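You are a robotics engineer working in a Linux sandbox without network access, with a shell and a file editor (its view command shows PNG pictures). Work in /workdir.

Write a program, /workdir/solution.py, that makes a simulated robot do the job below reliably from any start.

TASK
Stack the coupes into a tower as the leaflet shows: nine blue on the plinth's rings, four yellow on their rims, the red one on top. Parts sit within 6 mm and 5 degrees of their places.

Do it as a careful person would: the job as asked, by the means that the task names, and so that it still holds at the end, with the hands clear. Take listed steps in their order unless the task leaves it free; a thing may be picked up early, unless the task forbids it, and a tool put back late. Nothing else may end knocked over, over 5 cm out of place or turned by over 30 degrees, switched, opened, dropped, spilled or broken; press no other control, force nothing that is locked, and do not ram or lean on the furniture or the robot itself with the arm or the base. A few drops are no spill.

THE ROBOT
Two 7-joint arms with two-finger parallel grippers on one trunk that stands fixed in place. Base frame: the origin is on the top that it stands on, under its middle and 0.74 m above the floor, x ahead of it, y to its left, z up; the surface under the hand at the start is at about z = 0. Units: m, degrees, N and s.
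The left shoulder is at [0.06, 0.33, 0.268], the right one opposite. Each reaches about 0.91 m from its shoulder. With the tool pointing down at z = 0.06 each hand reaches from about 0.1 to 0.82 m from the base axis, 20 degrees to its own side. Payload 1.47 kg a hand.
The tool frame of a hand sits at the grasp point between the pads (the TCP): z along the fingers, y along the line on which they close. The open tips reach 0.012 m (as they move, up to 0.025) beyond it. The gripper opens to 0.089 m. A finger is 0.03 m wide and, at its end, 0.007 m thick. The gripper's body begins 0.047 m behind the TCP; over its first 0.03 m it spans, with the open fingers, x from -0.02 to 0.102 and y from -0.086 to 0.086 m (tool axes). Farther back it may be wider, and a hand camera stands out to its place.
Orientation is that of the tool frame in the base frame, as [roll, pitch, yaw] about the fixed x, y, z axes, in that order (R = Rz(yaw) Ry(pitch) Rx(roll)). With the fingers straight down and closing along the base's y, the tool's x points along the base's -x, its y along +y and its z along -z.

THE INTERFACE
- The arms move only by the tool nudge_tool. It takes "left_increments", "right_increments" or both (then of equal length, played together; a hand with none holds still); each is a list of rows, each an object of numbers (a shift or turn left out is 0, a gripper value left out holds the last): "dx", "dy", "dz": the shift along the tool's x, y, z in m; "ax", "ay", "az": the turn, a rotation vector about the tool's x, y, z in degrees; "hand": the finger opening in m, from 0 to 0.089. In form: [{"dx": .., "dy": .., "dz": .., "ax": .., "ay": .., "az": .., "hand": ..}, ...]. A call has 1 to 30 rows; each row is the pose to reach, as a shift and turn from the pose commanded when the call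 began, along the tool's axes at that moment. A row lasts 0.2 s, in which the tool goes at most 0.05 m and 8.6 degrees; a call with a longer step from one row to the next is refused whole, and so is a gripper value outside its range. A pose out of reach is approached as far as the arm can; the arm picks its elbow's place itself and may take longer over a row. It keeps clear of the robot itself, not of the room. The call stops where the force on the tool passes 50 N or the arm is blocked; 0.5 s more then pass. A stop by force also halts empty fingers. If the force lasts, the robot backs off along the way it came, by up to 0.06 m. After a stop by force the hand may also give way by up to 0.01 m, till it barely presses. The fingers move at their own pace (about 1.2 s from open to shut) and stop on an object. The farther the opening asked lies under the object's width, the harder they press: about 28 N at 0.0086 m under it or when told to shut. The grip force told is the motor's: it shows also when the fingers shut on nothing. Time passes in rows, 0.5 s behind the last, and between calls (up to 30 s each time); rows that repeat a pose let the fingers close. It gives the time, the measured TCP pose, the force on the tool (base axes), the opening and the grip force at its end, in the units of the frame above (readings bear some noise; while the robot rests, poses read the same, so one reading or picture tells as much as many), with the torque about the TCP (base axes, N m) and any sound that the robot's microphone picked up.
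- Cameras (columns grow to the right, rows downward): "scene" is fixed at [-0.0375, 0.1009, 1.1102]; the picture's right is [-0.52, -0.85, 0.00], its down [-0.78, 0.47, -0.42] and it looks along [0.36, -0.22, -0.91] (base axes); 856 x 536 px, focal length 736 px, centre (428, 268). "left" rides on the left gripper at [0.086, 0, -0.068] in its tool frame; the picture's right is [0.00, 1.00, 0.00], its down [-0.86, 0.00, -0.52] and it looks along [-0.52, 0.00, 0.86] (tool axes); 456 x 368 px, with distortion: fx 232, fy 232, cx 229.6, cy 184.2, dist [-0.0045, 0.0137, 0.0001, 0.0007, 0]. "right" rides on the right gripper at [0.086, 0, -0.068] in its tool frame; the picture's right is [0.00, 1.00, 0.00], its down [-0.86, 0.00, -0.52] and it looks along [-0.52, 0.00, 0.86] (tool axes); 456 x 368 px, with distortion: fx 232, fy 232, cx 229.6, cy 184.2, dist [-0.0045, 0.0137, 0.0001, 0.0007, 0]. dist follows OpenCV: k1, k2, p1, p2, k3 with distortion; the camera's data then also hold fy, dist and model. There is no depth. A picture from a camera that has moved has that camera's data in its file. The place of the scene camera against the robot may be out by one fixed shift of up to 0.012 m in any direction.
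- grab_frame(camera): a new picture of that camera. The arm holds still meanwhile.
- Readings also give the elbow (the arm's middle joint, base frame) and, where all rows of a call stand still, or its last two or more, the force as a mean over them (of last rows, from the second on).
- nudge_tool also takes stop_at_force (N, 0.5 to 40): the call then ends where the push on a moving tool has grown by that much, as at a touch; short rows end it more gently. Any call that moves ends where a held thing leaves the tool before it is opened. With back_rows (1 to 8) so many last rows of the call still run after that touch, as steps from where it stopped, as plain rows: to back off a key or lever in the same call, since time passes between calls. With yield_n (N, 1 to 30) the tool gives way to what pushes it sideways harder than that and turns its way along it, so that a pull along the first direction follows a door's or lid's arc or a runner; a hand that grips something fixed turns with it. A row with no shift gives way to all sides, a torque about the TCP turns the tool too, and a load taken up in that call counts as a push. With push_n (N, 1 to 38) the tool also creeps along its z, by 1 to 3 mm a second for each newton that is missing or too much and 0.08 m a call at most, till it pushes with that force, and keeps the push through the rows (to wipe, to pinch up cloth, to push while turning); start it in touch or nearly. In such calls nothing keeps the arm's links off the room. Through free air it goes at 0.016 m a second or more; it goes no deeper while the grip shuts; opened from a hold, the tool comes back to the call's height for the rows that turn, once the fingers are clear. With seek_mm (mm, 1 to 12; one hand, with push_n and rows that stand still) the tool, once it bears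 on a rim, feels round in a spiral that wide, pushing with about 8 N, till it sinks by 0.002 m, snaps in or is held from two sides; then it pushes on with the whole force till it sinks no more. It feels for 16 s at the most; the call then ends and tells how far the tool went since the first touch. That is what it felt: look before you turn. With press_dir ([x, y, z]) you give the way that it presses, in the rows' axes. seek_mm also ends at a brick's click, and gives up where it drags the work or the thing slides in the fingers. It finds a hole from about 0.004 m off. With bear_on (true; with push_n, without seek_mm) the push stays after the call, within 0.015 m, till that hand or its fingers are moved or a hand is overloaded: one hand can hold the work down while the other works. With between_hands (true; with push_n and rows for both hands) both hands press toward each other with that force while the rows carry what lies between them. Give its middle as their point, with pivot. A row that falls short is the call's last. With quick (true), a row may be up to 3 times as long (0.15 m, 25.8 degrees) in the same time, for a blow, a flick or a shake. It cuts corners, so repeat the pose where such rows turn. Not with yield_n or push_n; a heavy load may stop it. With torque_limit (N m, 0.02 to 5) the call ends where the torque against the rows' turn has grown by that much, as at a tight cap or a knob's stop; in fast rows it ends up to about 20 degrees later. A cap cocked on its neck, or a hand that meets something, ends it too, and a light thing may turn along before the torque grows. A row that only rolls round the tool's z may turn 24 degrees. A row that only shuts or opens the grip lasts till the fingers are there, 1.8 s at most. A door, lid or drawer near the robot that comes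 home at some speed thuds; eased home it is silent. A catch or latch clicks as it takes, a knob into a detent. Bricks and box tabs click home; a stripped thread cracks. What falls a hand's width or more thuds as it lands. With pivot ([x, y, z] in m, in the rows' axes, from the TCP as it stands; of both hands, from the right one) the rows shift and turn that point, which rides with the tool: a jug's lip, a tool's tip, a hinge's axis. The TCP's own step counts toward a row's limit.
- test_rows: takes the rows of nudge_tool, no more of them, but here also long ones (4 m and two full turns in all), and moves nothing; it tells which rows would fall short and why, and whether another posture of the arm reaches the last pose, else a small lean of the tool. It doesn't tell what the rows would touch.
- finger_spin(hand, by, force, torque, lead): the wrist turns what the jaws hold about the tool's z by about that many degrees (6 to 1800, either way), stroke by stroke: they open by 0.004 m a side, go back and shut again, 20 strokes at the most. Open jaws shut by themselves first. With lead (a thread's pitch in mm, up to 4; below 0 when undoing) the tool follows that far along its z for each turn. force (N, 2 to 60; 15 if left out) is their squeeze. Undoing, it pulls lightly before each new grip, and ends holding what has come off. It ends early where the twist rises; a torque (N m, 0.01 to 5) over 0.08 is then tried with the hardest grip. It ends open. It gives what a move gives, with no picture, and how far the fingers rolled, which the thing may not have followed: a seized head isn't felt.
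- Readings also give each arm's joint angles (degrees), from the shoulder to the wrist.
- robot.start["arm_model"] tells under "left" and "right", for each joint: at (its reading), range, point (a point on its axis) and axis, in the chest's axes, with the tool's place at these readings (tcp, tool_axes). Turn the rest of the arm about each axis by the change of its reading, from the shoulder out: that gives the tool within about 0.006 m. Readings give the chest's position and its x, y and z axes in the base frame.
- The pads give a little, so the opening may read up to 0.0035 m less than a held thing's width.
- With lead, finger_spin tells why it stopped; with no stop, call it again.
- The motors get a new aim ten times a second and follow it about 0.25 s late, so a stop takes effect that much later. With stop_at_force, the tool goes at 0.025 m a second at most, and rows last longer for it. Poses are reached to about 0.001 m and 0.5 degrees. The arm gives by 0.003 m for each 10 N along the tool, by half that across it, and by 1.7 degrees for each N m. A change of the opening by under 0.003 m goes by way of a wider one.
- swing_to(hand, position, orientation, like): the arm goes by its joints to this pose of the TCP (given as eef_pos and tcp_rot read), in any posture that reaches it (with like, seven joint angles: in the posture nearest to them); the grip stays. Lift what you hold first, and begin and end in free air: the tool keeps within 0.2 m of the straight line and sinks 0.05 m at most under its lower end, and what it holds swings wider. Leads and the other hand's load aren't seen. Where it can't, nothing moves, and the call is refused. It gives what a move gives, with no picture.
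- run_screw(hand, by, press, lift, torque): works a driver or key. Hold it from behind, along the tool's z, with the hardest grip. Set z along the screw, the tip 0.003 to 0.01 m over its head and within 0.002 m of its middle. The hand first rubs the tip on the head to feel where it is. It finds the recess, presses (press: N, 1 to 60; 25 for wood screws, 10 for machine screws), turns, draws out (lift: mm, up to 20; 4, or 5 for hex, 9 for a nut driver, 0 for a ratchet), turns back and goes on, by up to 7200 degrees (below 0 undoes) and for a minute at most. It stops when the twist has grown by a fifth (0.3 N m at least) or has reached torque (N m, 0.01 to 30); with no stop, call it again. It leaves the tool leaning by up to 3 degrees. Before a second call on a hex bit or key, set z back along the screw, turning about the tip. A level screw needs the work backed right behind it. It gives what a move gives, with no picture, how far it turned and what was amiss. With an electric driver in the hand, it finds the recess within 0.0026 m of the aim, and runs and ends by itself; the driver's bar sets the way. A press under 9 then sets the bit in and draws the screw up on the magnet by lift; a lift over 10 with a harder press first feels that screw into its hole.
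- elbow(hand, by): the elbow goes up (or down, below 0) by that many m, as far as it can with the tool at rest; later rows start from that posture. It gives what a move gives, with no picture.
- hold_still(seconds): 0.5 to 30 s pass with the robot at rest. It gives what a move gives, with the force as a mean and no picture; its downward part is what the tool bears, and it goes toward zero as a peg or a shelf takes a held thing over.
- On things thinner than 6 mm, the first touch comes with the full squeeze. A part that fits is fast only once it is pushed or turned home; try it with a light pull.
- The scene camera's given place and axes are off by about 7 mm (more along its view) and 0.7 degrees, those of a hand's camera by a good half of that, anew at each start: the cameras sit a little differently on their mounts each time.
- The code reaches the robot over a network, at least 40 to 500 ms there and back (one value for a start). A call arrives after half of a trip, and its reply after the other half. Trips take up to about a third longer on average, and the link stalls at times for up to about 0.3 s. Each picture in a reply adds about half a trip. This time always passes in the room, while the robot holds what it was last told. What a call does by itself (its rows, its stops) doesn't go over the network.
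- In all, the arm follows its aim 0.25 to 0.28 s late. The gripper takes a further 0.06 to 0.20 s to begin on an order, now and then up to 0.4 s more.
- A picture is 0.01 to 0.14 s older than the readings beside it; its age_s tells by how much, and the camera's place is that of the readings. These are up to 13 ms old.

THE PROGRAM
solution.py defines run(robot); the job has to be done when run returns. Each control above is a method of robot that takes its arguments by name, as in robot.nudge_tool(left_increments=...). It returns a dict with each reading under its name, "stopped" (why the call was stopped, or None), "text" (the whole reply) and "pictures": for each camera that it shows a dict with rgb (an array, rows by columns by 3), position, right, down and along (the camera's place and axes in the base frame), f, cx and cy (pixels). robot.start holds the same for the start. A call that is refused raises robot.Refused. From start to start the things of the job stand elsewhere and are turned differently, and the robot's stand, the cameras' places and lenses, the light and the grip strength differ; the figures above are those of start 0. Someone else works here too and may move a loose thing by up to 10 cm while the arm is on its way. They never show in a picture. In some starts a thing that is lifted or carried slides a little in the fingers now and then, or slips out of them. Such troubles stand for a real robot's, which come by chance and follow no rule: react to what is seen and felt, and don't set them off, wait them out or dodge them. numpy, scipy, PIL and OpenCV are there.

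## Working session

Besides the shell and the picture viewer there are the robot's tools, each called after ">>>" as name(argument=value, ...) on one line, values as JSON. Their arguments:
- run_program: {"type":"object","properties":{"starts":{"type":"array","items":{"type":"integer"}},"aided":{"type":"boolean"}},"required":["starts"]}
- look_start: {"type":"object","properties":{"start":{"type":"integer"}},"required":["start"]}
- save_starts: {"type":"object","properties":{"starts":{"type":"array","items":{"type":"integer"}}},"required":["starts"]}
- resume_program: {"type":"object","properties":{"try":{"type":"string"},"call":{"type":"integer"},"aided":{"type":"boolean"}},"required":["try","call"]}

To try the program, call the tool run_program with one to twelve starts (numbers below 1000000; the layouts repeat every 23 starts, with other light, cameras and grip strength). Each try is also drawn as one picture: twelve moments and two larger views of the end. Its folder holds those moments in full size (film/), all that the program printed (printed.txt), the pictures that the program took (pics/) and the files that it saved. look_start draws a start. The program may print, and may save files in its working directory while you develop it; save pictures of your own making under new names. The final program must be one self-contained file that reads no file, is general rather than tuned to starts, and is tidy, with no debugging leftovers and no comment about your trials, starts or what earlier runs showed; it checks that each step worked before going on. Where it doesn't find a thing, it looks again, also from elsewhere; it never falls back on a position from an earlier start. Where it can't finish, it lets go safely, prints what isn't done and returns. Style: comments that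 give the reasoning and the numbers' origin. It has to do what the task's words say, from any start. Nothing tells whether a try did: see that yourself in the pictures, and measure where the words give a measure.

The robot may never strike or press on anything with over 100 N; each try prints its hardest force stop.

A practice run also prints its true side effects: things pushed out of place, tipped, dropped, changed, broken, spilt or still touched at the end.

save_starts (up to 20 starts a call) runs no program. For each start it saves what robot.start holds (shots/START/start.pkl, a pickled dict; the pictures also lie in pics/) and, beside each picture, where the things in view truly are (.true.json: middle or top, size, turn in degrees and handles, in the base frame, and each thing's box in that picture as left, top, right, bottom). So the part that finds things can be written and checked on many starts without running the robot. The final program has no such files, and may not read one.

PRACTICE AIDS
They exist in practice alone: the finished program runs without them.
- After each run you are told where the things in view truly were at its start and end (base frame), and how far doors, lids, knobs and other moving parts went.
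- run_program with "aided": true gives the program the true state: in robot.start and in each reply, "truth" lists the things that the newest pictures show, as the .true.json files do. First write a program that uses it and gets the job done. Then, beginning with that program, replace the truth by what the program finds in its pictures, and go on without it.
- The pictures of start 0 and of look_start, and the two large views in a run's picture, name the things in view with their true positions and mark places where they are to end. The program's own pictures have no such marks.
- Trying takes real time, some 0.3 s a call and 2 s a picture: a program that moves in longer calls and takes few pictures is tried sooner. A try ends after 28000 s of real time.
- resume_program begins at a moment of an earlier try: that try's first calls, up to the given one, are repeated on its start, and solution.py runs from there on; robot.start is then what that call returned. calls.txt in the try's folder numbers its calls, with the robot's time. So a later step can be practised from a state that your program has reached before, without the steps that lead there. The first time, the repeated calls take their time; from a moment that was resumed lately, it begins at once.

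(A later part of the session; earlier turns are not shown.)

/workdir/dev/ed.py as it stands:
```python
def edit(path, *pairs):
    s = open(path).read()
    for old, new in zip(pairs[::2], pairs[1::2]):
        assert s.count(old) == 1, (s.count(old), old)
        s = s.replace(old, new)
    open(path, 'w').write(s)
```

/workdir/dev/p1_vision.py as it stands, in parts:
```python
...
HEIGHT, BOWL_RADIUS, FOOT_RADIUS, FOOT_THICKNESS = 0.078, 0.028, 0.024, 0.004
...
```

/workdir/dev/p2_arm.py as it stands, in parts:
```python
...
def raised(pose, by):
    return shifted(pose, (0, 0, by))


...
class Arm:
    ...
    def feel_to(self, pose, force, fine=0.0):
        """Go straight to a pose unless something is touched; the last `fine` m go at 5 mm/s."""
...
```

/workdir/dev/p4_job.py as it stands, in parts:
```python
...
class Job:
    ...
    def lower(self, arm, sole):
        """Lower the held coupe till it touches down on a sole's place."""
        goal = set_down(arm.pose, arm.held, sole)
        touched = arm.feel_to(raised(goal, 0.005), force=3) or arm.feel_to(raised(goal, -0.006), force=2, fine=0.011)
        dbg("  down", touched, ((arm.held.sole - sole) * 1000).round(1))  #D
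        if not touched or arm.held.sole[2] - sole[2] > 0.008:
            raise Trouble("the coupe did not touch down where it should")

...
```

```bash
cd /workdir; cat runs/034_start323/dbg.txt | cut -c1-200 | grep -v "tower \|  new \|home \|cal \|room:" | sed -n 5,150p
```

```text
[40] plinth at [ 0.253  -0.1521 -5.9577  0.012 ], rings fit to 0.15 mm; leaflet at [ 0.51 -0.22  0.  ]; middle -0.200 {'left': [5.0, -1.7, -6.8, 0.3, 0.0, -0.4], 'right': [2.9, 1.8, -1.8, -0.1, 0.2, -
[49] pick right blue [ 0.1546 -0.4865  0.    ] moved [-0.4 -0.9  0. ] gap 0.0551 28.5 twist -14 pitch 20.0
[53]   held [-0.  -0.3 -1.1] tilt 0.9 0.85 gap 0.0551
[56]   down True [-0.7  0.1 -0.2]
[59] None: off by [-1.5  0.8  0. ] mm 0.92 right 106.1 [ 0.41  -0.245  0.   ]
[70] pick left blue [0.3231 0.0579 0.    ] moved [2.  0.6 0. ] gap 0.0542 28.0 twist 0 pitch 0.0
[74]   held [-1.1  2.1  0.6] tilt 1.0 0.92 gap 0.0542
[74]   plinth 147 [-0.3  0.1  0.1 -0.3]
[77]   down True [0.2 0.2 1. ]
[78]   held [ 0.6 -0.5  0.8] tilt 1.1 0.94 gap 0.0542
[81] blue at [-1.0, -1.0]: off by [ 0.6 -0.5 -0. ] mm 0.96 left 143.8 [ 0.1849 -0.2073  0.012 ]
[88] pick left blue [0.3436 0.1611 0.    ] moved [0.8 1.  0. ] gap 0.0557 28.1 twist 119 pitch 0.0
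[92]   held [-0.3  0.3  0.6] tilt 0.3 0.96 gap 0.0557
[95]   down True [ 0.1 -0.3  1.3]
[96]   held [-0.8 -0.1  0.7] tilt 1.2 0.96 gap 0.0557
[99] blue at [0.0, -1.0]: off by [-1.  -0.5 -0. ] mm 1.0 left 173.1 [ 0.2465 -0.2137  0.012 ]
[106] pick left blue [ 0.4422 -0.0316  0.    ] moved [-1.5  1.5  0. ] gap 0.055 28.4 twist 104 pitch 0.0
[110]   held [-0.3  2.2  1.3] tilt 0.8 0.93 gap 0.055
[113]   down True [-0.3  0.6  1.6]
[114]   held [-0.6 -0.9  1.3] tilt 0.7 0.95 gap 0.055
[117] blue at [1.0, -1.0]: off by [-1.3 -0.5 -0. ] mm 1.0 left 201.1 [ 0.3082 -0.2202  0.012 ]
[127] TROUBLE the blue coupe is not where it was seen [  0.412  -0.242   0.135 180.036  -0.034  14.099] 
[135] pick right blue [ 0.4099 -0.3272  0.    ] moved [1.1 0.5 0. ] gap 0.0553 28.0 twist -15 pitch 0.0
[139]   held [-0.   0.6  2.3] tilt 0.6 0.95 gap 0.0553
[142]   down True [-0.  -1.1  2.5]
[143]   held [0.1 0.5 1.4] tilt 0.7 0.98 gap 0.0553
[146] blue at [-1.0, 0.0]: off by [-0.4 -0.7 -0. ] mm 0.89 right 249.2 [ 0.1913 -0.1456  0.012 ]
[153] pick right blue [ 0.407  -0.4775  0.    ] moved [-0.9  1.8  0. ] gap 0.0547 28.3 twist -15 pitch 0.0
[157]   held [-0.5  1.9  1.3] tilt 0.5 0.95 gap 0.0547
[160]   down True [ 0.  -0.4  2.2]
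[161]   held [ 0.4 -0.5  1.6] tilt 0.6 0.93 gap 0.0547
[164] blue at [-1.0, 1.0]: off by [-0.3 -1.2 -0. ] mm 0.85 right 279.6 [ 0.1977 -0.084   0.012 ]
[171] pick right blue [ 0.5326 -0.5387  0.    ] moved [-0.5  2.5  0. ] gap 0.0546 28.0 twist -15 pitch 0.0
[175]   held [ 1.3  1.  -6.2] tilt 3.3 1.0 gap 0.0541
[175]   impassable [  0.272  -0.136   0.109 179.98   -0.02   39.074] [  0.252  -0.153   0.09  180.019  -3.343  39.073] [  0.257  -0.149   0.084 180.      0.     39.042] [ 0.047 -0.005  0.12   0.09   0
[175] TROUBLE there is no room for the coupe as it is held now [  0.272  -0.136   0.109 179.98   -0.02   39.074] 
[178]   held [-0.1  0.4 -0.3] tilt 3.4 1.0 gap 0.0541
[182]   held [-0.9 -1.2 -1.7] tilt 4.2 0.9 gap 0.0541
[185]   down True [-0.   0.7  3.5]
[188] None: off by [-0.1  0.9  0. ] mm 0.94 right 322.9 [0.29 0.01 0.  ]
[198] pick left blue [0.2899 0.0117 0.    ] moved [-0.   0.8  0. ] gap 0.0549 28.2 twist 15 pitch 0.0
[202]   held [1.1 2.5 2.6] tilt 2.8 0.84 gap 0.0549
[205]   down True [ 0.4 -0.2  3.4]
[206]   held [-0.8 -0.2  1.7] tilt 0.3 0.9 gap 0.0549
[209] blue at [0.0, 0.0]: off by [-0.9 -1.  -0. ] mm 0.87 left 359.9 [ 0.253  -0.1521  0.012 ]
[221] pick right blue [ 0.4349 -0.6757  0.    ] moved [0.9 1.4 0. ] gap 0.0543 27.7 twist 0 pitch 0.0
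[225]   held [2.2 0.8 3.9] tilt 1.8 0.86 gap 0.0543
[228]   down True [1.1 0.5 3.4]
[229]   held [-1.8 -0.   2.3] tilt 0.6 0.93 gap 0.0543
[232] blue at [1.0, 0.0]: off by [-1.3 -0.6 -0. ] mm 0.86 right 399.2 [ 0.3146 -0.1585  0.012 ]
[232]   no fetch right [0.15  0.181 0.   ] -15 0 -> [ 0.259 -0.09   0.012] -11 no last reach [  0.32  -0.16   0.29 179.7   -0.12  39.12]
[232]   no fetch right [0.15  0.181 0.   ] -45 0 -> [ 0.259 -0.09   0.012] -11 no last reach [  0.32  -0.16   0.29 179.7   -0.12  39.12]
[232]   no fetch right [0.15  0.181 0.   ] -89 0 -> [ 0.259 -0.09   0.012] -11 no last [-0.001  0.161  0.138  0.046  0.156] [  0.16   0.18   0.2  180.     0.   -10.05]
[243] pick right blue [0.1532 0.1796 0.    ] moved [ 2.7 -1.   0. ] gap 0.0547 27.9 twist -119 pitch 0.0
[247]   held [0.1 2.  2.7] tilt 2.2 0.84 gap 0.0547
[250]   down True [ 0.1 -0.7  3.1]
[251]   held [-0.3 -1.4  1.7] tilt 1.1 0.92 gap 0.0547
[254]   down True [-0.7 -0.1  1.8]
[255]   held [0.1 0.3 1.6] tilt 1.0 0.95 gap 0.0547
[258] blue at [0.0, 1.0]: off by [-0.9 -0.3 -0. ] mm 0.86 right 438.0 [ 0.2594 -0.0904  0.012 ]
[258]   no fetch left [ 0.252 -0.361  0.   ] 105 0 -> [ 0.321 -0.097  0.012] 97 no last [-0.002  0.053  0.102  0.021  0.211] [  0.41   0.06   0.33 179.96   0.05  -4.72]
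[258]   no fetch left [ 0.252 -0.361  0.   ] 135 0 -> [ 0.321 -0.097  0.012] 97 no last [-0.005  0.051  0.099  0.023  0.208] [  0.41   0.06   0.33 179.96   0.05   4.79]
[258]   no fetch left [ 0.252 -0.361  0.   ] 75 0 -> [ 0.321 -0.097  0.012] 97 no last [-0.     0.055  0.106  0.019  0.213] [  0.41   0.06   0.33 179.96   0.05 -14.22]
[258]   no fetch left [ 0.252 -0.361  0.   ] -75 0 -> [ 0.321 -0.097  0.012] 97 no last [ 0.022  0.062  0.126 -0.006  0.216] [  0.41   0.01   0.29 179.97   0.04 -71.38]
[265] pick right blue [ 0.2535 -0.3605  0.    ] moved [1.7 0.4 0. ] gap 0.0555 28.0 twist 0 pitch 20.0
[269]   held [-0.5 -0.6  0.9] tilt 0.6 0.87 gap 0.0555
[272]   down True [ 0.2 -0.7  0.5]
[275] None: off by [0.7 0.1 0. ] mm 0.88 right 468.4 [ 0.425 -0.23   0.   ]
[280] pick right blue [ 0.4258 -0.2297  0.    ] moved [0.1 0.2 0. ] gap 0.055 27.9 twist -30 pitch 0.0
[284]   held [1.7 1.5 2.8] tilt 2.7 0.82 gap 0.0539
[287]   down True [-0.6  0.   3.1]
[288]   held [-0.5 -0.   2.5] tilt 0.6 0.92 gap 0.0539
[291] blue at [1.0, 1.0]: off by [-1.9 -0.8 -0. ] mm 0.89 right 495.0 [ 0.3211 -0.0968  0.012 ]
[308] pick right yellow [ 0.321  -0.4497  0.    ] moved [0.9 0.4 0. ] gap 0.056 28.2 twist 0 pitch 0.0
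[312]   held [-0.7  1.   0.8] tilt 1.3 0.96 gap 0.056
[315]   down True [ 0.4 -0.   1.7]
[316]   held [ 0.2 -1.   0.8] tilt 1.3 0.9 gap 0.056
[319] yellow at [-0.5, -0.5]: off by [ 0.3 -1.1  0. ] mm 0.93 right 539.6 [ 0.2189 -0.1797  0.09  ]
[324] pick right yellow [ 0.2643 -0.6018  0.    ] moved [-0.1  0.7  0. ] gap 0.0555 27.9 twist 0 pitch 0.0
[326] TROUBLE the yellow coupe slipped out [  0.395  -0.283   0.186 179.5     0.2    11.5  ] 
[329]   hint [ 0.395 -0.283] ['yellow']
[335]   stray fits [(np.float64(2.26), array([ 0.322, -0.375,  0.027]), 87), (np.float64(2.28), array([ 0.322, -0.375,  0.027]), 87), (np.float64(2.26), array([ 0.322, -0.375,  0.027]), 87), (np.float
[335]   stray yellow [ 0.343  -0.3723  0.0257] 87 -172
[335] searched; missing [] 4
[356] pick right yellow [ 0.3828 -0.3679  0.0237] moved [ 1.2 -0.8  0. ] gap 0.0045 26.0 twist -76 pitch 0.0
[360]   held [-0.5  4.3 -4.9] tilt 87.2 0.57 gap 0.0043
[363]   down False [-0.1 -0.  -5.9]
[363] TROUBLE the coupe did not touch down where it should [  0.379  -0.384   0.059 180.126   0.    -98.937] 
[366]   held [-0.4 -0.7  2.1] tilt 87.3 0.66 gap 0.0043
[370]   held [-0.5  1.8 -2. ] tilt 87.9 0.62 gap 0.0043
[373]   down False [ 0.1 -0.1 -6. ]
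[373] TROUBLE the coupe did not touch down where it should [  0.383  -0.385   0.059 180.105   0.    -53.906] 
[376]   held [ 0.5 -1.2  1.9] tilt 87.5 0.62 gap 0.0043
[380]   held [-5.2  0.   2.2] tilt 92.1 0.68 gap 0.0043
[383]   down True [-0.  -0.3 -1.3]
[386]   hint [ 0.38 -0.38] ['yellow']
[392]   stray fits [(np.float64(1.98), array([ 0.382, -0.439,  0.028]), 87), (np.float64(1.99), array([ 0.382, -0.439,  0.028]), 87), (np.float64(1.97), array([ 0.382, -0.439,  0.028]), 87), (np.float
[392]   stray yellow [ 0.3855 -0.4182  0.0265] 87 -100
[392] searched; missing [] 4
[399] pick right yellow [ 0.3926 -0.3803  0.0244] moved [ 0.6 -0.5  0. ] gap 0.0537 27.3 twist -78 pitch 32.0
[403]   held [ 0.2  1.8 -0. ] tilt 0.2 0.43 gap 0.0537
[406]   down True [0.8 0.3 1.2]
[409] None: off by [ 1.4 -0.8  0. ] mm 1.0 right 709.1 [ 0.365 -0.41   0.   ]
[414] pick right yellow [ 0.366  -0.4113  0.    ] moved [-0.3 -0.5  0. ] gap 0.054 28.3 twist -89 pitch 0.0
[418]   held [0.2 0.9 1.2] tilt 1.4 0.93 gap 0.054
[421]   down True [0.3 1.2 1.8]
[422]   held [-0.4 -0.7  1.2] tilt 1.5 0.95 gap 0.054
[425] yellow at [-0.5, 0.5]: off by [ 0.4 -1.   0. ] mm 0.93 right 735.5 [ 0.2253 -0.118   0.09  ]
[432] pick right yellow [0.1806 0.0447 0.    ] moved [-1.2 -0.7  0. ] gap 0.0542 27.3 twist 0 pitch 0.0
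[436]   held [0.4 1.1 0.7] tilt 1.1 0.98 gap 0.0542
[439]   down True [ 0.5 -0.3  1.1]
[440]   held [-0.4 -0.4  1.4] tilt 1.3 0.98 gap 0.0542
[443] yellow at [0.5, -0.5]: off by [-0.1 -1.1  0. ] mm 0.98 right 761.4 [ 0.2806 -0.1861  0.09  ]
[448] pick right yellow [0.5943 0.108  0.    ] moved [0.3 0.1 0. ] gap 0.0545 27.7 twist 45 pitch 0.0
[452]   held [0.8 1.6 2.2] tilt 0.4 0.95 gap 0.0545
[455]   down True [-0.7  0.1  2.2]
[456]   held [-0.6 -1.1  1.2] tilt 1.1 0.92 gap 0.0545
[459] yellow at [0.5, 0.5]: off by [-1.2 -1.   0. ] mm 0.89 right 785.2 [ 0.287  -0.1244  0.09  ]
[478] pick right red [ 0.4437 -0.135   0.    ] moved [-0.   1.1  0. ] gap 0.0556 27.9 twist 0 pitch 0.0
[482]   held [-0.1  0.4  1.9] tilt 1.5 0.94 gap 0.0556
[485]   down True [ 0.7 -0.4  1.9]
[486]   held [0.1 0.3 1. ] tilt 1.5 0.96 gap 0.0556
[489] red at [0.0, 0.0]: off by [ 0.7 -0.4  0. ] mm 0.99 right 830.2 [ 0.253  -0.1521  0.168 ]
```

```bash
cd /workdir/dev; grep -ci roll /tmp/mock/t1/all.txt; grep -i roll /tmp/mock/t1/all.txt; cat tele.sh; cat all.sh; cat sum.sh; cat lie.sh; cat mk.sh; cat ed.py
```

```text
0
#!/bin/bash
tag=$1; shift; mkdir -p /tmp/mock/$tag; cd /workdir/dev; cp ../solution.py /tmp/mock/$tag/solution.py
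printf '%s\n' "$@" | SOL=/tmp/mock/$tag xargs -P 2 -n 4 sh -c 'python3 -u tele.py "$@" 2>&1 | grep -A12 -E "RESULT|Traceback" >> /tmp/mock/'$tag'/all.txt' _
#!/bin/bash
# usage: all.sh tag starts...
tag=$1; shift; mkdir -p /tmp/mock/$tag; cd /workdir/dev; cp ../solution.py /tmp/mock/$tag/solution.py
printf '%s\n' "$@" | SOL=/tmp/mock/$tag xargs -P 2 -I{} sh -c "timeout 900 python3 -u mock.py {} > /tmp/mock/$tag/{}.txt 2>&1"
./sum.sh $tag "$@"
#!/bin/bash
tag=$1; shift
for n in "$@"; do f=/tmp/mock/$tag/$n.txt; echo "$n: $(tail -1 $f | cut -c8-240 | sed 's/ pics.*swings/ sw/; s/events=\[\]//') no=$(grep -c '  no ' $f) tr=$(grep -c TROUBLE $f) det=$(grep -c DETOUR $f) imp=$(grep -c IMPASSE $f)"; done
#!/bin/bash
tag=$1; shift; mkdir -p /tmp/mock/$tag; cd /workdir/dev; cp ../solution.py /tmp/mock/$tag/solution.py
printf '%s\n' "$@" | SOL=/tmp/mock/$tag xargs -P 2 -I{} sh -c "timeout 900 python3 -u lie.py {} > /tmp/mock/$tag/{}.txt 2>&1"
#!/bin/bash
# mk.sh dbg.py: debugging build; mk.sh: final build
cd /workdir/dev
if [ -n "$1" ]; then cat p1_vision.py p2_arm.py p3_scene.py p4_job.py "$@" > ../solution.py; else cat p1_vision.py p2_arm.py p3_scene.py p4_job.py | sed '/#D$/d' > ../solution.py; fi
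python3 -c "import sys; sys.path.insert(0,'/workdir'); sys.dont_write_bytecode=True; import solution"; date
def edit(path, *pairs):
    s = open(path).read()
    for old, new in zip(pairs[::2], pairs[1::2]):
        assert s.count(old) == 1, (s.count(old), old)
        s = s.replace(old, new)
    open(path, 'w').write(s)
```

```bash
cd /workdir/dev; cat p1_vision.py
```

```text
"""Stack fourteen coupes into the leaflet's tower: 3 x 3 blue, 2 x 2 yellow, one red.

The plinth's rings calibrate the hand cameras, which then find the coupes. Each coupe is
gripped round its bowl from above, measured in the hand, set down by touch and looked at
again. Lengths are in m, angles in degrees, and places in the base frame.
"""
import copy
from collections import Counter, namedtuple
from contextlib import suppress
from itertools import chain, islice, product

import cv2
import numpy as np
from scipy import ndimage
from scipy.optimize import least_squares
from scipy.sparse import coo_matrix
from scipy.sparse.csgraph import dijkstra
from scipy.spatial import KDTree
from scipy.spatial.distance import cdist
from scipy.spatial.transform import Rotation

# ---------------------------------------------------------------- the things' measures

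# A coupe as circles (radius, height over its sole), fitted to the edge of its colour in
# calibrated pictures. That edge lies up to 1 mm inside the true one.
HEIGHT, BOWL_RADIUS, FOOT_RADIUS, FOOT_THICKNESS = 0.078, 0.028, 0.024, 0.004
BOWL = ((0.0278, HEIGHT), (0.0268, 0.064), (0.0250, 0.056), (0.0205, 0.049), (0.0105, 0.041))
FOOT = ((0.0235, 0.0), (0.0233, 0.0025))
STEM = ((0.004, 0.003), (0.004, 0.041))

# The plinth: a square slate with 3 x 3 gold rings, measured in calibrated pictures.
PLINTH_TOP, PLINTH_HALF, PITCH, RING_RADIUS = 0.012, 0.105, 0.062, 0.0256
RINGS = np.array([(i, j) for i in (-1, 0, 1) for j in (-1, 0, 1)], float)

# The table's half width. The leaflet stands within 0.06 of its middle.
TABLE_HALF = 0.63

# The leaflet leans back at 60 degrees. Its print, in 2 cm cells from dark (#) to white (.),
# serves to find it: it is an obstacle, and the coupes drawn on it must not count.
LEAFLET_SLOPE, LEAFLET_CELL = 60.0, 0.02
LEAFLET = (
    ".+++++++++...........",
    "...++..++............",
    "......++.....+.......",
    ".........++......+...",
    "..+#+...+###+...++...",
    ".+####+.+###....+++..",
    ".+###+..+++++..++++..",
    "....+....+++....++...",
    ".....................",
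    "..........+....+++++.",
    ".........+++..+#####.",
    "...+.....##++.+#####.",
    "...++...+###+.+#####.",
    "..+++...+###+.+#####.",
    "..........+....+++++.",
)

# Weights of white-balanced R, G, B that sum to zero, so that any grey gives 0, and that
# give 0 or less for the two other colours. Over the pixel's brightness, a coupe gives 0.12
# to 0.4 and the room less than 0.04.
CHROMA = {"blue": (-0.5, -0.5, 1.0), "yellow": (0.0, 1.0, -1.0), "red": (1.0, -1.5, 0.5)}
TINT_NONE, TINT_FULL = 0.04, 0.10


def unit(angle):
    """The horizontal unit vector(s) with this heading."""
    return np.stack([np.cos(np.radians(angle)), np.sin(np.radians(angle))], -1)


def heading(vector):
    return np.degrees(np.arctan2(vector[1], vector[0]))


def wrap(angle):
    return (angle + 180.0) % 360.0 - 180.0


def turned(points, angle):
    """Plane points turned about the origin."""
    return np.asarray(points) @ np.array([unit(angle), unit(angle + 90.0)])


def at_height(points, z):
    points = np.asarray(points, float)
    return np.concatenate([points, np.full(points.shape[:-1] + (1,), z)], -1)


def circles(profile, count):
    around = unit(np.arange(count) * 360.0 / count)
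    return np.concatenate([at_height(radius * around, z) for radius, z in profile])


def disc_kernel(radius, cell):
    reach = int(radius / cell)
    y, x = np.mgrid[-reach:reach + 1, -reach:reach + 1] * cell
    kernel = (np.hypot(x, y) <= radius).astype(np.float32)
    return kernel / kernel.sum()


def table_grid(cell):
    """Points [row, column, xy] over all of the table that the arms can reach."""
    return np.stack(np.meshgrid(np.arange(-0.16, 0.80, cell), np.arange(-0.86, 0.86, cell),
                                indexing="ij"), -1)


# ---------------------------------------------------------------- pictures

def white_of(rgb):
    """A camera's colour cast: the median of its brighter greys, which the table dominates."""
    pixels = rgb.reshape(-1, 3).astype(np.float32)
    top = pixels.max(1)
    greys = pixels[(top - pixels.min(1) < 0.4 * top) & (top < 250)]
    return np.median(greys[greys.sum(1) >= np.percentile(greys.sum(1), 60)], 0)


class View:
    """A white-balanced picture, its camera's geometry, and the robot as balls (x, y, z, radius)."""

    def __init__(self, camera, picture, white, mount, robot):
        self.camera, self.robot = camera, robot
        self.given = (np.array(picture["position"], float),
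                      np.array([picture[axis] for axis in ("right", "down", "along")], float))
        self.focal = np.array([picture["f"], picture.get("fy", picture["f"])])
        self.centre = np.array([picture["cx"], picture["cy"]])
        self.dist = np.array(picture.get("dist", np.zeros(5)), float)
        rgb = picture["rgb"].astype(np.float32) / white
        self.grey = rgb.mean(2)
        self.chroma = {colour: rgb @ np.float32(weights) for colour, weights in CHROMA.items()}
        # The 0.25 keeps the grain of black things from counting as colour.
        self.tint = {colour: np.clip((chroma / (3 * self.grey + 0.25) - TINT_NONE)
                                     / (TINT_FULL - TINT_NONE), 0, 1)
                     for colour, chroma in self.chroma.items()}
        self.clear = np.ones(self.grey.shape, np.float32)
        self.remount(mount)

    def remount(self, mount):
        """Correct the given pose by a shift and a rotation vector in the camera's axes."""
        position, axes = self.given
        self.position = position + mount[:3] @ axes
        self.axes = Rotation.from_rotvec(mount[3:]).as_matrix() @ axes

    def project(self, points):
        q = (points - self.position) @ self.axes.T
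        depth = np.maximum(q[..., 2], 1e-3)
        x, y = (np.clip(q[..., i] / depth, -3, 3) for i in (0, 1))
        k1, k2, p1, p2, k3 = self.dist
        r2 = x * x + y * y
        radial = 1 + r2 * (k1 + r2 * (k2 + r2 * k3))
        bent = np.stack([x * radial + 2 * p1 * x * y + p2 * (r2 + 2 * x * x),
                         y * radial + 2 * p2 * x * y + p1 * (r2 + 2 * y * y)], -1)
        return bent * self.focal + self.centre

    def on_plane(self, pixels, z):
        """Where the rays through these pixels meet the level plane at z."""
        flat = cv2.undistortPoints(((pixels - self.centre) / self.focal).reshape(-1, 1, 2),
                                   np.eye(3), self.dist).reshape(-1, 2)
        rays = at_height(flat, 1.0) @ self.axes
        return (self.position + rays * ((z - self.position[2]) / rays[:, 2:]))[:, :2]

    @staticmethod
    def sample(image, pixels):
        return ndimage.map_coordinates(image, [pixels[..., 1], pixels[..., 0]], order=1)

    def shows(self, points):
        """Which points are in the picture, not masked and not behind the robot."""
        rays, balls, radii = points - self.position, self.robot[:, :3] - self.position, self.robot[:, 3] + 0.015
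        outside = np.linalg.norm(balls, axis=1) > radii
        lengths, dots = (rays ** 2).sum(-1, keepdims=True), rays @ balls.T
        nearest = np.clip(dots / lengths, 0, 1)
        hidden = (balls ** 2).sum(1) - 2 * nearest * dots + nearest ** 2 * lengths < radii ** 2
        return (self.sample(self.clear, self.project(points)) > 0.99) & ~(hidden & outside).any(-1)

    def silhouette(self, parts):
        """The pixels covered by convex parts, each given by its corner points."""
        mask = np.zeros(self.grey.shape, np.uint8)
        for part in parts:
            part = part[(part - self.position) @ self.axes[2] > 0.005]
            if len(part) < 3:
                continue
            hull = cv2.convexHull(np.round(self.project(part) * 4).astype(np.int32))
            cv2.fillConvexPoly(mask, hull, 1, shift=2)
        return mask > 0

    def without(self, parts):
        """A copy in which nothing is read where these parts are seen."""
        view = copy.copy(self)
        view.clear = self.clear * ~self.silhouette(parts)
        return view


# ---------------------------------------------------------------- plinth and calibration
# A plinth is [x, y, heading, z] of its middle ring.

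ALL_RINGS = 150   # of 216 ring points; the 144 of six rings would also fit one pitch aside


def on_plinth(plinth, cells):
    return plinth[:2] + turned(PITCH * np.asarray(cells), plinth[2])


def search_plinth(view):
    """The plinth that best fits nine bright rings on dark ground in one view."""
    cell = 0.002
    grid = table_grid(cell)
    grey = view.sample(view.grey, view.project(at_height(grid, PLINTH_TOP)))
    ground = cv2.morphologyEx(grey, cv2.MORPH_OPEN, np.ones((7, 7), np.uint8))
    lines = np.minimum((grey - ground) / (ground + 0.1), 0.5) * (ground < 0.6)
    y, x = np.mgrid[-16:17, -16:17] * cell
    ring = np.exp(-0.5 * ((np.hypot(x, y) - RING_RADIUS) / cell) ** 2)
    inside = np.hypot(x, y) < RING_RADIUS - 0.008
    response = cv2.filter2D(lines, -1, (ring / ring.sum() - inside / inside.sum()).astype(np.float32))
    fits = []
    for angle in range(-45, 45, 2):
        rings = [np.roll(response, -shift, (0, 1))
                 for shift in np.round(turned(RINGS * PITCH, angle) / cell).astype(int)]
        # The weakest ring counts too: six rings alone would also fit one pitch aside.
        score = np.mean(rings, 0) + np.min(rings, 0)
        fits.append((score.max(), *grid.reshape(-1, 2)[score.argmax()], angle, PLINTH_TOP))
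    return np.array(max(fits)[1:])


def ring_pixels(view, plinth, reach):
    """Pixels on the rings' middle lines within reach of where they should be, and their ring."""
    steps = np.linspace(-reach, reach, 41)
    # Blur spreads a ring's gold over 0.005 or so; each spoke's last point lies on the bare slate inside.
    spokes = unit(np.arange(0, 360, 15))[:, None] * (RING_RADIUS + np.append(steps, -0.011))[:, None]
    pixels = view.project(at_height(on_plinth(plinth, RINGS)[:, None, None] + spokes, plinth[3]))
    pixels, inside = pixels[:, :, :-1], pixels[:, :, -1]
    grey = view.sample(view.grey, pixels)
    ground, peak = np.percentile(grey, 30, -1), grey.max(-1)
    weight = np.maximum(grey - (ground + peak)[..., None] / 2, 0) + 1e-9
    weight /= weight.sum(-1, keepdims=True)
    middle = weight @ steps
    spread = np.sqrt((weight * (steps - middle[..., None]) ** 2).sum(-1))
    # A ring is one thin line with slate on both sides and no coupe in front.
    good = ((peak > 1.3 * view.sample(view.grey, inside) + 0.04) & (peak > 1.1 * ground)
            & (spread < 0.0011) & (np.abs(middle) < reach - 0.0015) & (view.sample(view.clear, pixels).min(-1) > 0.99)
            & (view.sample(np.maximum.reduce(list(view.tint.values())), inside) < 0.5))
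    return (weight[..., None] * pixels).sum(2)[good], np.nonzero(good)[0]


def ring_errors(view, plinth, pixels, rings):
    """How far these pixels lie from their rings, in mm."""
    spokes = view.on_plane(pixels, plinth[3]) - on_plinth(plinth, RINGS)[rings]
    return (np.linalg.norm(spokes, axis=1) - RING_RADIUS) * 1000


def follow_plinth(view, plinth):
    """Refine the plinth in one view: (plinth, how many of the rings' 216 points agree).

    Its height is left free, for a camera's own may be out by 0.01 or more.
    """
    agreeing = 0
    for reach in (0.007, 0.005, 0.004, 0.004):
        found = ring_pixels(view, plinth, reach)
        if len(found[1]) < 20:
            return plinth, 0
        fit = least_squares(lambda p: np.append(ring_errors(view, p, *found), (p[3] - PLINTH_TOP) / 0.01), plinth,
                            x_scale=(1e-3, 1e-3, 1.0, 1e-3), loss="soft_l1", f_scale=0.4)
        plinth, agreeing = fit.x, int((np.abs(fit.fun[:-1]) < 1.0).sum())
    return plinth, agreeing


def plinth_in(view):
    """The plinth as this view shows it, or None."""
    plinth, agreeing = follow_plinth(view, search_plinth(view))
    dbg("cal", view.camera, agreeing, plinth.round(4))  #D
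    return plinth if agreeing > ALL_RINGS else None


def calibrate(sightings):
    """Fit the cameras' mounts and the plinth to (view, the plinth in that view) pairs.

    Turning the wrist between views shows a mount's shift; moving sideways shows its turn.
    Returns the plinth, the mounts by camera and the rings' typical error in mm.
    """
    cameras = sorted({view.camera for view, _ in sightings})
    first = sightings[0][1][:3]
    # The plinth looks the same after a quarter turn, but its rings must keep their numbers.
    found = [ring_pixels(view, plinth - (0, 0, 90 * round((plinth[2] - first[2]) / 90), 0), 0.004)
             for view, plinth in sightings]
    # The mounts' stated errors, 4 mm and 0.4 degrees, hold what the views leave open.
    spread = np.tile([0.004] * 3 + [np.radians(0.4)] * 3, len(cameras))

    def errors(values):
        mounts = dict(zip(cameras, values[3:].reshape(-1, 6)))
        parts = [values[3:] / spread]
        for (view, _), points in zip(sightings, found):
            view.remount(mounts[view.camera])
            parts.append(ring_errors(view, np.append(values[:3], PLINTH_TOP), *points))
        return np.concatenate(parts)

    fit = least_squares(errors, np.append(first, np.zeros(len(spread))), loss="soft_l1", f_scale=0.5,
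                        x_scale=np.append((1e-3, 1e-3, 0.1), spread / 4))
    typical = np.median(np.abs(errors(fit.x)))
    return np.append(fit.x[:3], PLINTH_TOP), dict(zip(cameras, fit.x[3:].reshape(-1, 6))), typical


# ---------------------------------------------------------------- table and leaflet
# A leaflet is [x, y, heading] of the middle of its lower edge; it leans along the heading.

def leaflet_points(leaflet, across, up):
    flat = np.stack([up * np.cos(np.radians(LEAFLET_SLOPE)), across], -1)
    height = up * np.sin(np.radians(LEAFLET_SLOPE))
    return np.concatenate([leaflet[:2] + turned(flat, leaflet[2]), height[..., None]], -1)


def leaflet_sheet(leaflet, cell, margin=0.0):
    """Points all over the sheet, about a cell apart."""
    half, length = len(LEAFLET[0]) * LEAFLET_CELL / 2 + margin, len(LEAFLET) * LEAFLET_CELL + margin
    across, up = np.meshgrid(np.linspace(-half, half, int(2 * half / cell) + 2),
                             np.linspace(0, length, int(length / cell) + 2))
    return leaflet_points(leaflet, across.ravel(), up.ravel())


def search_leaflet(views):
    """The leaflet whose print correlates best with the views: (correlation, leaflet)."""
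    shades = np.array([["#+.".index(mark) for mark in row] for row in LEAFLET], float).ravel()
    row, column = np.indices((len(LEAFLET), len(LEAFLET[0]))).reshape(2, -1)
    across = ((len(LEAFLET[0]) - 1) / 2 - column) * LEAFLET_CELL
    up = (len(LEAFLET) - row) * LEAFLET_CELL
    blurred = [cv2.GaussianBlur(view.grey, (0, 0), view.focal[0] / 100) for view in views]

    def scores(places, angle):
        points = leaflet_points(np.array([0, 0, angle]), across, up) + at_height(places, 0)[:, None]
        total, count = 0.0, 0.0
        for view, grey in zip(views, blurred):
            pixels = view.project(points)
            weight = view.sample(view.clear, pixels)
            seen = weight.sum(1, keepdims=True) + 1e-6
            a, b = (values - (weight * values).sum(1, keepdims=True) / seen
                    for values in (view.sample(grey, pixels), shades))
            sums = [(weight * product).sum(1) for product in (a * b, a * a, b * b)]
            total = total + seen[:, 0] * sums[0] / np.sqrt(sums[1] * sums[2] + 1e-6)
            count = count + seen[:, 0]
        # A glimpse of a few cells can match anything, so it needs more to score.
        return total / (count + len(shades) / 2)

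    best = (0.0, np.array([0.55, 0.0, 0.0]))
    for span, step, angles in (((0.2, 0.5), 0.02, (0,)), ((0.04, 0.04), 0.008, range(-15, 16, 3))):
        offsets = np.meshgrid(*(np.arange(-reach, reach + step / 2, step) for reach in span))
        places = best[1][:2] + np.stack(offsets, -1).reshape(-1, 2)
        for angle in angles:
            score = scores(places, angle)
            if score.max() > best[0]:
                best = (score.max(), np.append(places[score.argmax()], angle))
    return best


def search_table(views, near):
    """The y of the table's middle, by the darker ground beyond both edges: (score, y)."""
    middles = near + np.arange(-0.072, 0.074, 0.004)
    steps, count = 0.0, 0
    for view, side in product(views, (1, -1)):
        strips = [at_height(np.stack(np.meshgrid(np.arange(-0.08, 0.68, 0.008), middles + side * (TABLE_HALF + out)), -1), 0)
                  for out in (-0.012, 0.012)]
        inner, outer = (np.log(view.sample(view.grey, view.project(strip)) + 0.05) for strip in strips)
        # Seen at under 30 degrees, an edge shifts by centimetres with the camera's error.
        steep = np.linalg.norm(strips[0] - view.position, axis=-1) < 2 * view.position[2]
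        shown = view.shows(strips[0]) & view.shows(strips[1]) & steep
        steps, count = steps + (np.clip((inner - outer) / 0.15, 0, 1) * shown).sum(1), count + shown.sum(1)
    score = ndimage.uniform_filter1d(steps / (count + 20), 3)
    return score.max(), middles[score.argmax()]


# ---------------------------------------------------------------- coupes

SHELL = np.concatenate([
    circles([(BOWL_RADIUS, HEIGHT), (BOWL_RADIUS, 0.071), (BOWL_RADIUS, 0.064), (0.026, 0.056), (0.022, 0.049),
             (0.012, 0.041), (FOOT_RADIUS, 0.002)], 36),
    circles([(0.004, z) for z in np.arange(0.006, 0.04, 0.008)], 3)])


class Coupe:
    """A coupe's colour and pose: the middle of its sole, and axes with z toward its rim."""

    def __init__(self, colour, sole, axes=Rotation.identity()):
        self.colour, self.sole, self.axes = colour, np.array(sole, float), axes

    @property
    def axis(self):
        return self.axes.apply([0, 0, 1.0])

    @property
    def tilt(self):
        return np.degrees(np.arccos(np.clip(self.axis[2], -1, 1)))

    @property
    def fallen(self):
        return self.tilt > 8

    @property
    def lying(self):
        """Neither on its foot nor on its rim."""
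        return 8 < self.tilt < 172

    def along(self, height):
        return self.sole + height * self.axis

    def place(self, points):
        return self.sole + self.axes.apply(points)

    def parts(self, count=24, margin=0.0):
        """Bowl, foot and stem, each as the corners of a convex body."""
        return [self.place(circles(np.add(profile, (margin, 0)), count)) for profile in (BOWL, FOOT, STEM)]

    def shell(self):
        """Points all over it, no more than 8 mm apart."""
        return self.place(SHELL)

    def clearance(self, points):
        """The least distance between these points and the cylinder that holds it."""
        local = self.axes.apply(points - self.sole, inverse=True)
        return np.hypot(np.maximum(np.hypot(local[:, 0], local[:, 1]) - BOWL_RADIUS, 0),
                        np.maximum(np.abs(local[:, 2] - HEIGHT / 2) - HEIGHT / 2 + 0.004, 0)).min()

    def moved(self, change):
        """Shifted by change[:3], and tipped about its own x and y through its bowl's middle."""
        axes = self.axes * Rotation.from_rotvec([change[3], change[4], 0], degrees=True)
        pivot = HEIGHT - 0.01
        return Coupe(self.colour, self.along(pivot) + change[:3] - axes.apply([0, 0, pivot]), axes)


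def bodies(coupes, margin=0.0):
    """The convex parts of all these coupes."""
    return [part for coupe in coupes for part in coupe.parts(margin=margin)]


OUTWARD = unit(np.arange(0, 360, 7.5))


def outline_edges(view, coupe, reach):
    """Match the model's outline to colour edges up to reach (m) away.

    Returns model points, outward picture normals, the edges' places along the normals and
    their weights, and the number of outline points that are in plain view.
    """
    bowl, foot = circles(BOWL, 96), circles(FOOT, 96)
    pixels = [view.project(coupe.place(part)) for part in (bowl, foot)]
    extents = [part @ OUTWARD.T for part in pixels]
    picks = [extent.argmax(0) for extent in extents]
    points = np.concatenate([bowl[picks[0]], foot[picks[1]]])
    starts = np.concatenate([pixels[0][picks[0]], pixels[1][picks[1]]])
    normals = np.concatenate([OUTWARD, OUTWARD])
    # Where bowl and foot overlap, neither is outline.
    shown = np.concatenate([(extents[i][picks[i]] - extents[1 - i].max(0)).max(1) > 2 for i in (0, 1)])
    shown &= view.sample(view.clear, starts) > 0.99

    span = int(max(2 * reach * view.focal[0] / np.linalg.norm(coupe.along(0.05) - view.position), 4))
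    steps = np.arange(-span - 8, span + 9) / 2
    rays = starts[:, None] + steps[:, None] * normals[:, None]
    tint = view.sample(view.tint[coupe.colour], rays)
    fall = -ndimage.gaussian_filter1d(view.sample(view.chroma[coupe.colour], rays), 1.5, order=1)
    inside = ndimage.maximum_filter1d(tint, 5)[:, 3:-13]
    outside = ndimage.uniform_filter1d(tint, 3)[:, 14:-2]
    clear = ndimage.minimum_filter1d(view.sample(view.clear, rays), 13)[:, 8:-8] > 0.99
    peak = (fall == ndimage.maximum_filter1d(fall, 3))[:, 8:-8]
    edge = fall[:, 8:-8] * (peak & (inside > 0.6) & (outside < 0.4) & clear)
    best = (edge * (1 - 0.5 * np.abs(steps[8:-8]) / steps[-9])).argmax(1)
    index = np.arange(len(best))
    left, top, right = (fall[index, best + 8 + i] for i in (-1, 0, 1))
    good = shown & (edge[index, best] > 0.008)
    fine = (left - right) / np.minimum(2 * (left - 2 * top + right), -1e-9)
    places = (starts * normals).sum(1) + steps[best + 8] + fine / 2
    # Rim and foot have crisp edges; reflections wash the colour out of the bowl's flank.
    weights = np.where((points[:, 2] < 0.01) | (points[:, 2] > HEIGHT - 0.001), 1.0, 0.25)
    return points[good], normals[good], places[good], weights[good], int(shown.sum())


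def fit_coupe(views, coupe, freedom, reaches=(0.008, 0.004, 0.002)):
    """Fit a coupe's outline in the views: (coupe, share of its visible outline that agrees).

    freedom holds, row by row, the changes (as Coupe.moved takes them) that are to be expected.
    """
    freedom = np.asarray(freedom, float)
    amounts, share = np.zeros(len(freedom)), 0.0
    for reach in reaches:
        edges = [outline_edges(view, coupe.moved(amounts @ freedom), reach) for view in views]
        weights = np.concatenate([edge[3] for edge in edges])
        if len(weights) < 10:
            return coupe, 0.0

        def errors(values):
            trial = coupe.moved(values @ freedom)
            gaps = [(view.project(trial.place(points)) * normals).sum(1) - places
                    for view, (points, normals, places, _, _) in zip(views, edges) if len(points)]
            return np.append(np.concatenate(gaps) * weights, 0.5 * values)

        fit = least_squares(errors, amounts, loss="soft_l1", f_scale=0.3, xtol=1e-3, ftol=1e-3)
        amounts = fit.x
        share = (np.abs(fit.fun[:len(weights)]) < 0.8).sum() / max(sum(edge[4] for edge in edges), 30)
    return coupe.moved(amounts @ freedom), share


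STANDING = ((0.02, 0, 0, 0, 0), (0, 0.02, 0, 0, 0))
ANYHOW = np.diag((0.02, 0.02, 0.02, 20, 20))


def coverage(view, coupe):
    """(share of the coupe's visible silhouette that has its colour, share that is visible)."""
    points = coupe.place(circles(((0.02, 0.072), (0.011, 0.06), (0.017, 0.002)), 16))
    shown = view.shows(points)
    return view.sample(view.tint[coupe.colour], view.project(points[shown])).sum() / max(shown.sum(), 1), shown.mean()


def standing_coupes(view, z=0.0):
    """All coupes in a view that stand at height z, each with its share of agreeing outline.

    Seen from anywhere, such a coupe's colour covers a disc at the rim's height and one at
    the foot's, one right over the other.
    """
    cell = 0.004
    grid = table_grid(cell)
    levels = [(view.project(at_height(grid, z + height)), disc_kernel(radius, cell))
              for radius, height in ((0.026, 0.074), (0.022, 0.002))]
    found = []
    for colour, tint in view.tint.items():
        score = np.minimum(*(cv2.filter2D(view.sample(tint * view.clear, pixels), -1, kernel)
                             for pixels, kernel in levels))
        for _ in range(30):
            index = np.unravel_index(score.argmax(), score.shape)
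            if score[index] < 0.6:
                break
            coupe, share = fit_coupe([view], Coupe(colour, at_height(grid[index], z)), STANDING)
            score[np.linalg.norm(grid - grid[index], axis=-1) < 0.03] = 0
            found.append((coupe, share))
    return found


def bowl_places(views, colour, near):
    """Places near another, the likeliest first, where rays through thick patches of a colour cross."""
    grid = table_grid(0.006).reshape(-1, 2)
    grid = grid[np.linalg.norm(grid - near, axis=1) < 0.17]
    points = np.concatenate([at_height(grid, z) for z in np.arange(0.016, 0.24, 0.008)])
    score, backers = np.zeros(len(points)), np.zeros(len(points))
    for view in views:
        # What is masked may hide more of a bowl, so it doesn't make a patch thinner.
        patches = cv2.medianBlur(np.uint8((view.tint[colour] > 0.5) | (view.clear < 0.5)), 3)
        pixels = view.project(points)
        seen = view.sample(view.clear, pixels) > 0.5
        thickness = (view.sample(cv2.distanceTransform(patches, cv2.DIST_L2, 3), pixels)
                     * ((points - view.position) @ view.axes[2]) / view.focal[0])
        score += seen * (np.minimum(thickness, BOWL_RADIUS) - 0.006)
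        backers += seen & (thickness > 0.010)
    score[backers < 2] = 0
    while score.max(initial=0) > 0.012:
        place = points[score.argmax()]
        score[np.linalg.norm(points - place, axis=1) < 0.03] = 0
        yield place


def explained(views, coupe):
    """The coloured less the uncoloured area under a coupe's silhouettes, in bowls."""
    total = 0.0
    for view in views:
        under = view.silhouette(coupe.parts(12))
        scale = (np.linalg.norm(coupe.along(0.05) - view.position) / view.focal[0] / BOWL_RADIUS) ** 2 / np.pi
        total += scale * ((2 * view.tint[coupe.colour][under] - 1) * view.clear[under]).sum()
    return total


def stray_coupe(views, colour, near):
    """The coupe near a place, in any attitude, that best explains the views' patches of a colour, or None."""
    attitudes = [Rotation.from_euler("yz", (tilt, angle), degrees=True) for tilt in (0, 30, 60, 87, 115, 145, 180)
                 for angle in np.linspace(0, 360, int(16 * np.sin(np.radians(tilt))) + 1, endpoint=False)]
    fits = []
    for place in islice(bowl_places(views, colour, near), 3):
        trials = [Coupe(colour, place - axes.apply([0, 0, 0.06]), axes) for axes in attitudes]
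        for trial in sorted(trials, key=lambda trial: -explained(views, trial))[:4]:
            coupe, share = fit_coupe(views, trial, ANYHOW, reaches=(0.014, 0.01, 0.006, 0.004, 0.002))
            if share > 0.5 and coupe.shell()[:, 2].min() > -0.006:
                fits.append((explained(views, coupe) * share, coupe))
    if fits: dbg("  stray fits", [(round(g, 2), c.along(0.06).round(3), round(c.tilt)) for g, c in fits])  #D
    gain, coupe = max(fits, key=lambda fit: fit[0], default=(0.0, None))
    return coupe if gain > 0.6 else None
```

```bash
cd /workdir/dev; cat tele.py; python3 - <<'E'
from ed import edit
edit('p4_job.py',
'''        touched = arm.feel_to(raised(goal, 0.005), force=3) or arm.feel_to(raised(goal, -0.006), force=2, fine=0.011)
''',
'''        # On its side, the foot sinks 4 mm under the bowl's middle, and its height is seen less well.
        under = 0.016 if sole[2] == BOWL_RADIUS else 0.006
        touched = arm.feel_to(raised(goal, 0.005), force=3) or arm.feel_to(raised(goal, -under), force=2, fine=under + 0.005)
''')
E
./mk.sh dbg.py
```

```text
"""Planner-only fuzz: moves teleport.  tele.py SEED... ; env K = latest carry that slips"""
import sys, os, time, io, contextlib, numpy as np, bench as B
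S=B.S; S.OUT=None
def case(seed):
    r=np.random.default_rng(seed); n=int(r.integers(23)); K=int(os.environ.get('K',14))
    first=int(r.integers(1,K+1)); slips={first}|({first+int(r.integers(1,4))} if r.random()<0.4 else set())
    j,m=B.job_for(n,quiet=not os.environ.get('V'),seed=seed,jitter=int(r.random()<0.3)); sc=j.scene; P=j.planner
    sc.leaflet[0]+=r.uniform(-0.005,0.02)
    sc.loose=list(m.coupes); st=dict(c=0,at=[],moves=[]); t0=time.time(); ways=P.ways
    def quick(move,parked):
        return True if not st['at'] and move.slot and move.pick[4]==0 else ways(move,parked)
    P.ways=quick
    def rehome():
        for a in j.arms:
            pose,q=j.pilot.homes[a]; m.pose[a.side]=pose.copy(); m.q[a.side]=q.copy(); j.pilot.at_home.add(a)
        for a in j.arms: a.reading=m.reply(); a.pose=m.pose[a.side].copy()
    def put(old,new):
        m.coupes.remove(old); m.coupes.append(new); sc.loose=[c for c in sc.loose if c is not old]
    def carry_out(mv):
        st['c']+=1; k=mv.coupe; new=S.carried(k,mv.pick,mv.put); put(k,new)
        if st['c'] in slips:
            slips.discard(st['c']); new.sole=k.sole+(mv.sole-k.sole)*max(r.uniform(-0.4,1),0); m.lay(new); sc.loose.append(new)
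            st['at'].append((st['c'],new.along(0.039)[:2].round(3).tolist(),round(S.heading(new.axis)))); st['moves'].append('SLIP'); return
        if mv.slot: new.axes=S.Rotation.identity(); new.sole=mv.sole; mv.slot.coupe=new; j.impasses=0
        else:
            if mv.sole[2]!=S.BOWL_RADIUS: new.axes=S.Rotation.identity(); new.sole=mv.sole.copy()
            else: new.axes=S.Rotation.from_euler('yz',[86.7,S.heading(new.axis)],degrees=True); new.sole[2]=0.024
            sc.loose.append(new); P.spots_used.append(mv.sole)
        if st['at']: st['moves'].append('T' if mv.slot else ('pinch' if S.by_foot(mv.pick,k) else 'lay') if new.lying else 'up' if k.fallen else 'aside')
        S.dbg('MOVE',mv.arm.side,k.colour,k.sole.round(3),round(k.tilt),mv.pick[3:].round(),'->',mv.sole.round(3),mv.slot)
    def roll_out(k):
        for arm,a,b in S.islice(P.strokes(k),1):
            new=k.moved((*((b-a)[:2]*0.5),0,0,0)); others=np.vstack([c.shell() for c in m.coupes if c is not k])
            if new.clearance(others)>0: put(k,new); sc.loose.append(new)
            st['moves'].append('roll'); return True
        return False
    def search(): sc.loose=[c for c in m.coupes if c not in sc.tower()]
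    j.carry_out,j.roll_out,j.search,j.park_all=carry_out,roll_out,search,rehome
    j.inspect=lambda: setattr(j,'in_doubt',False)
    ok=False
    for _ in range(60):
        if not j.step(): ok=not sc.gaps(); break
        if st['at'] and not slips and not sc.missing() and not any(P.awkward(c) for c in sc.loose) and st['moves'][-2:]==['T','T']: ok=True; break
        if time.time()-t0>500: break
    print('RESULT',seed,'L%d'%n,'OK ' if ok else 'BAD',len(st['moves']),st['at'],' '.join(st['moves']),[c.along(0.039)[:2].round(3).tolist()+[round(S.heading(c.axis))] for c in m.coupes if c.fallen],'cpu',round(time.time()-t0),flush=True)
for s in sys.argv[1:]: case(int(s))
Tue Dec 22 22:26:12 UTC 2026
```

```bash
cd /workdir/dev; (K=14 ./tele.sh t2 $(seq 101 200); K=4 ./tele.sh t3 $(seq 201 300)) > /dev/null 2>&1 &
sleep 1; echo started
```

```text
started
```

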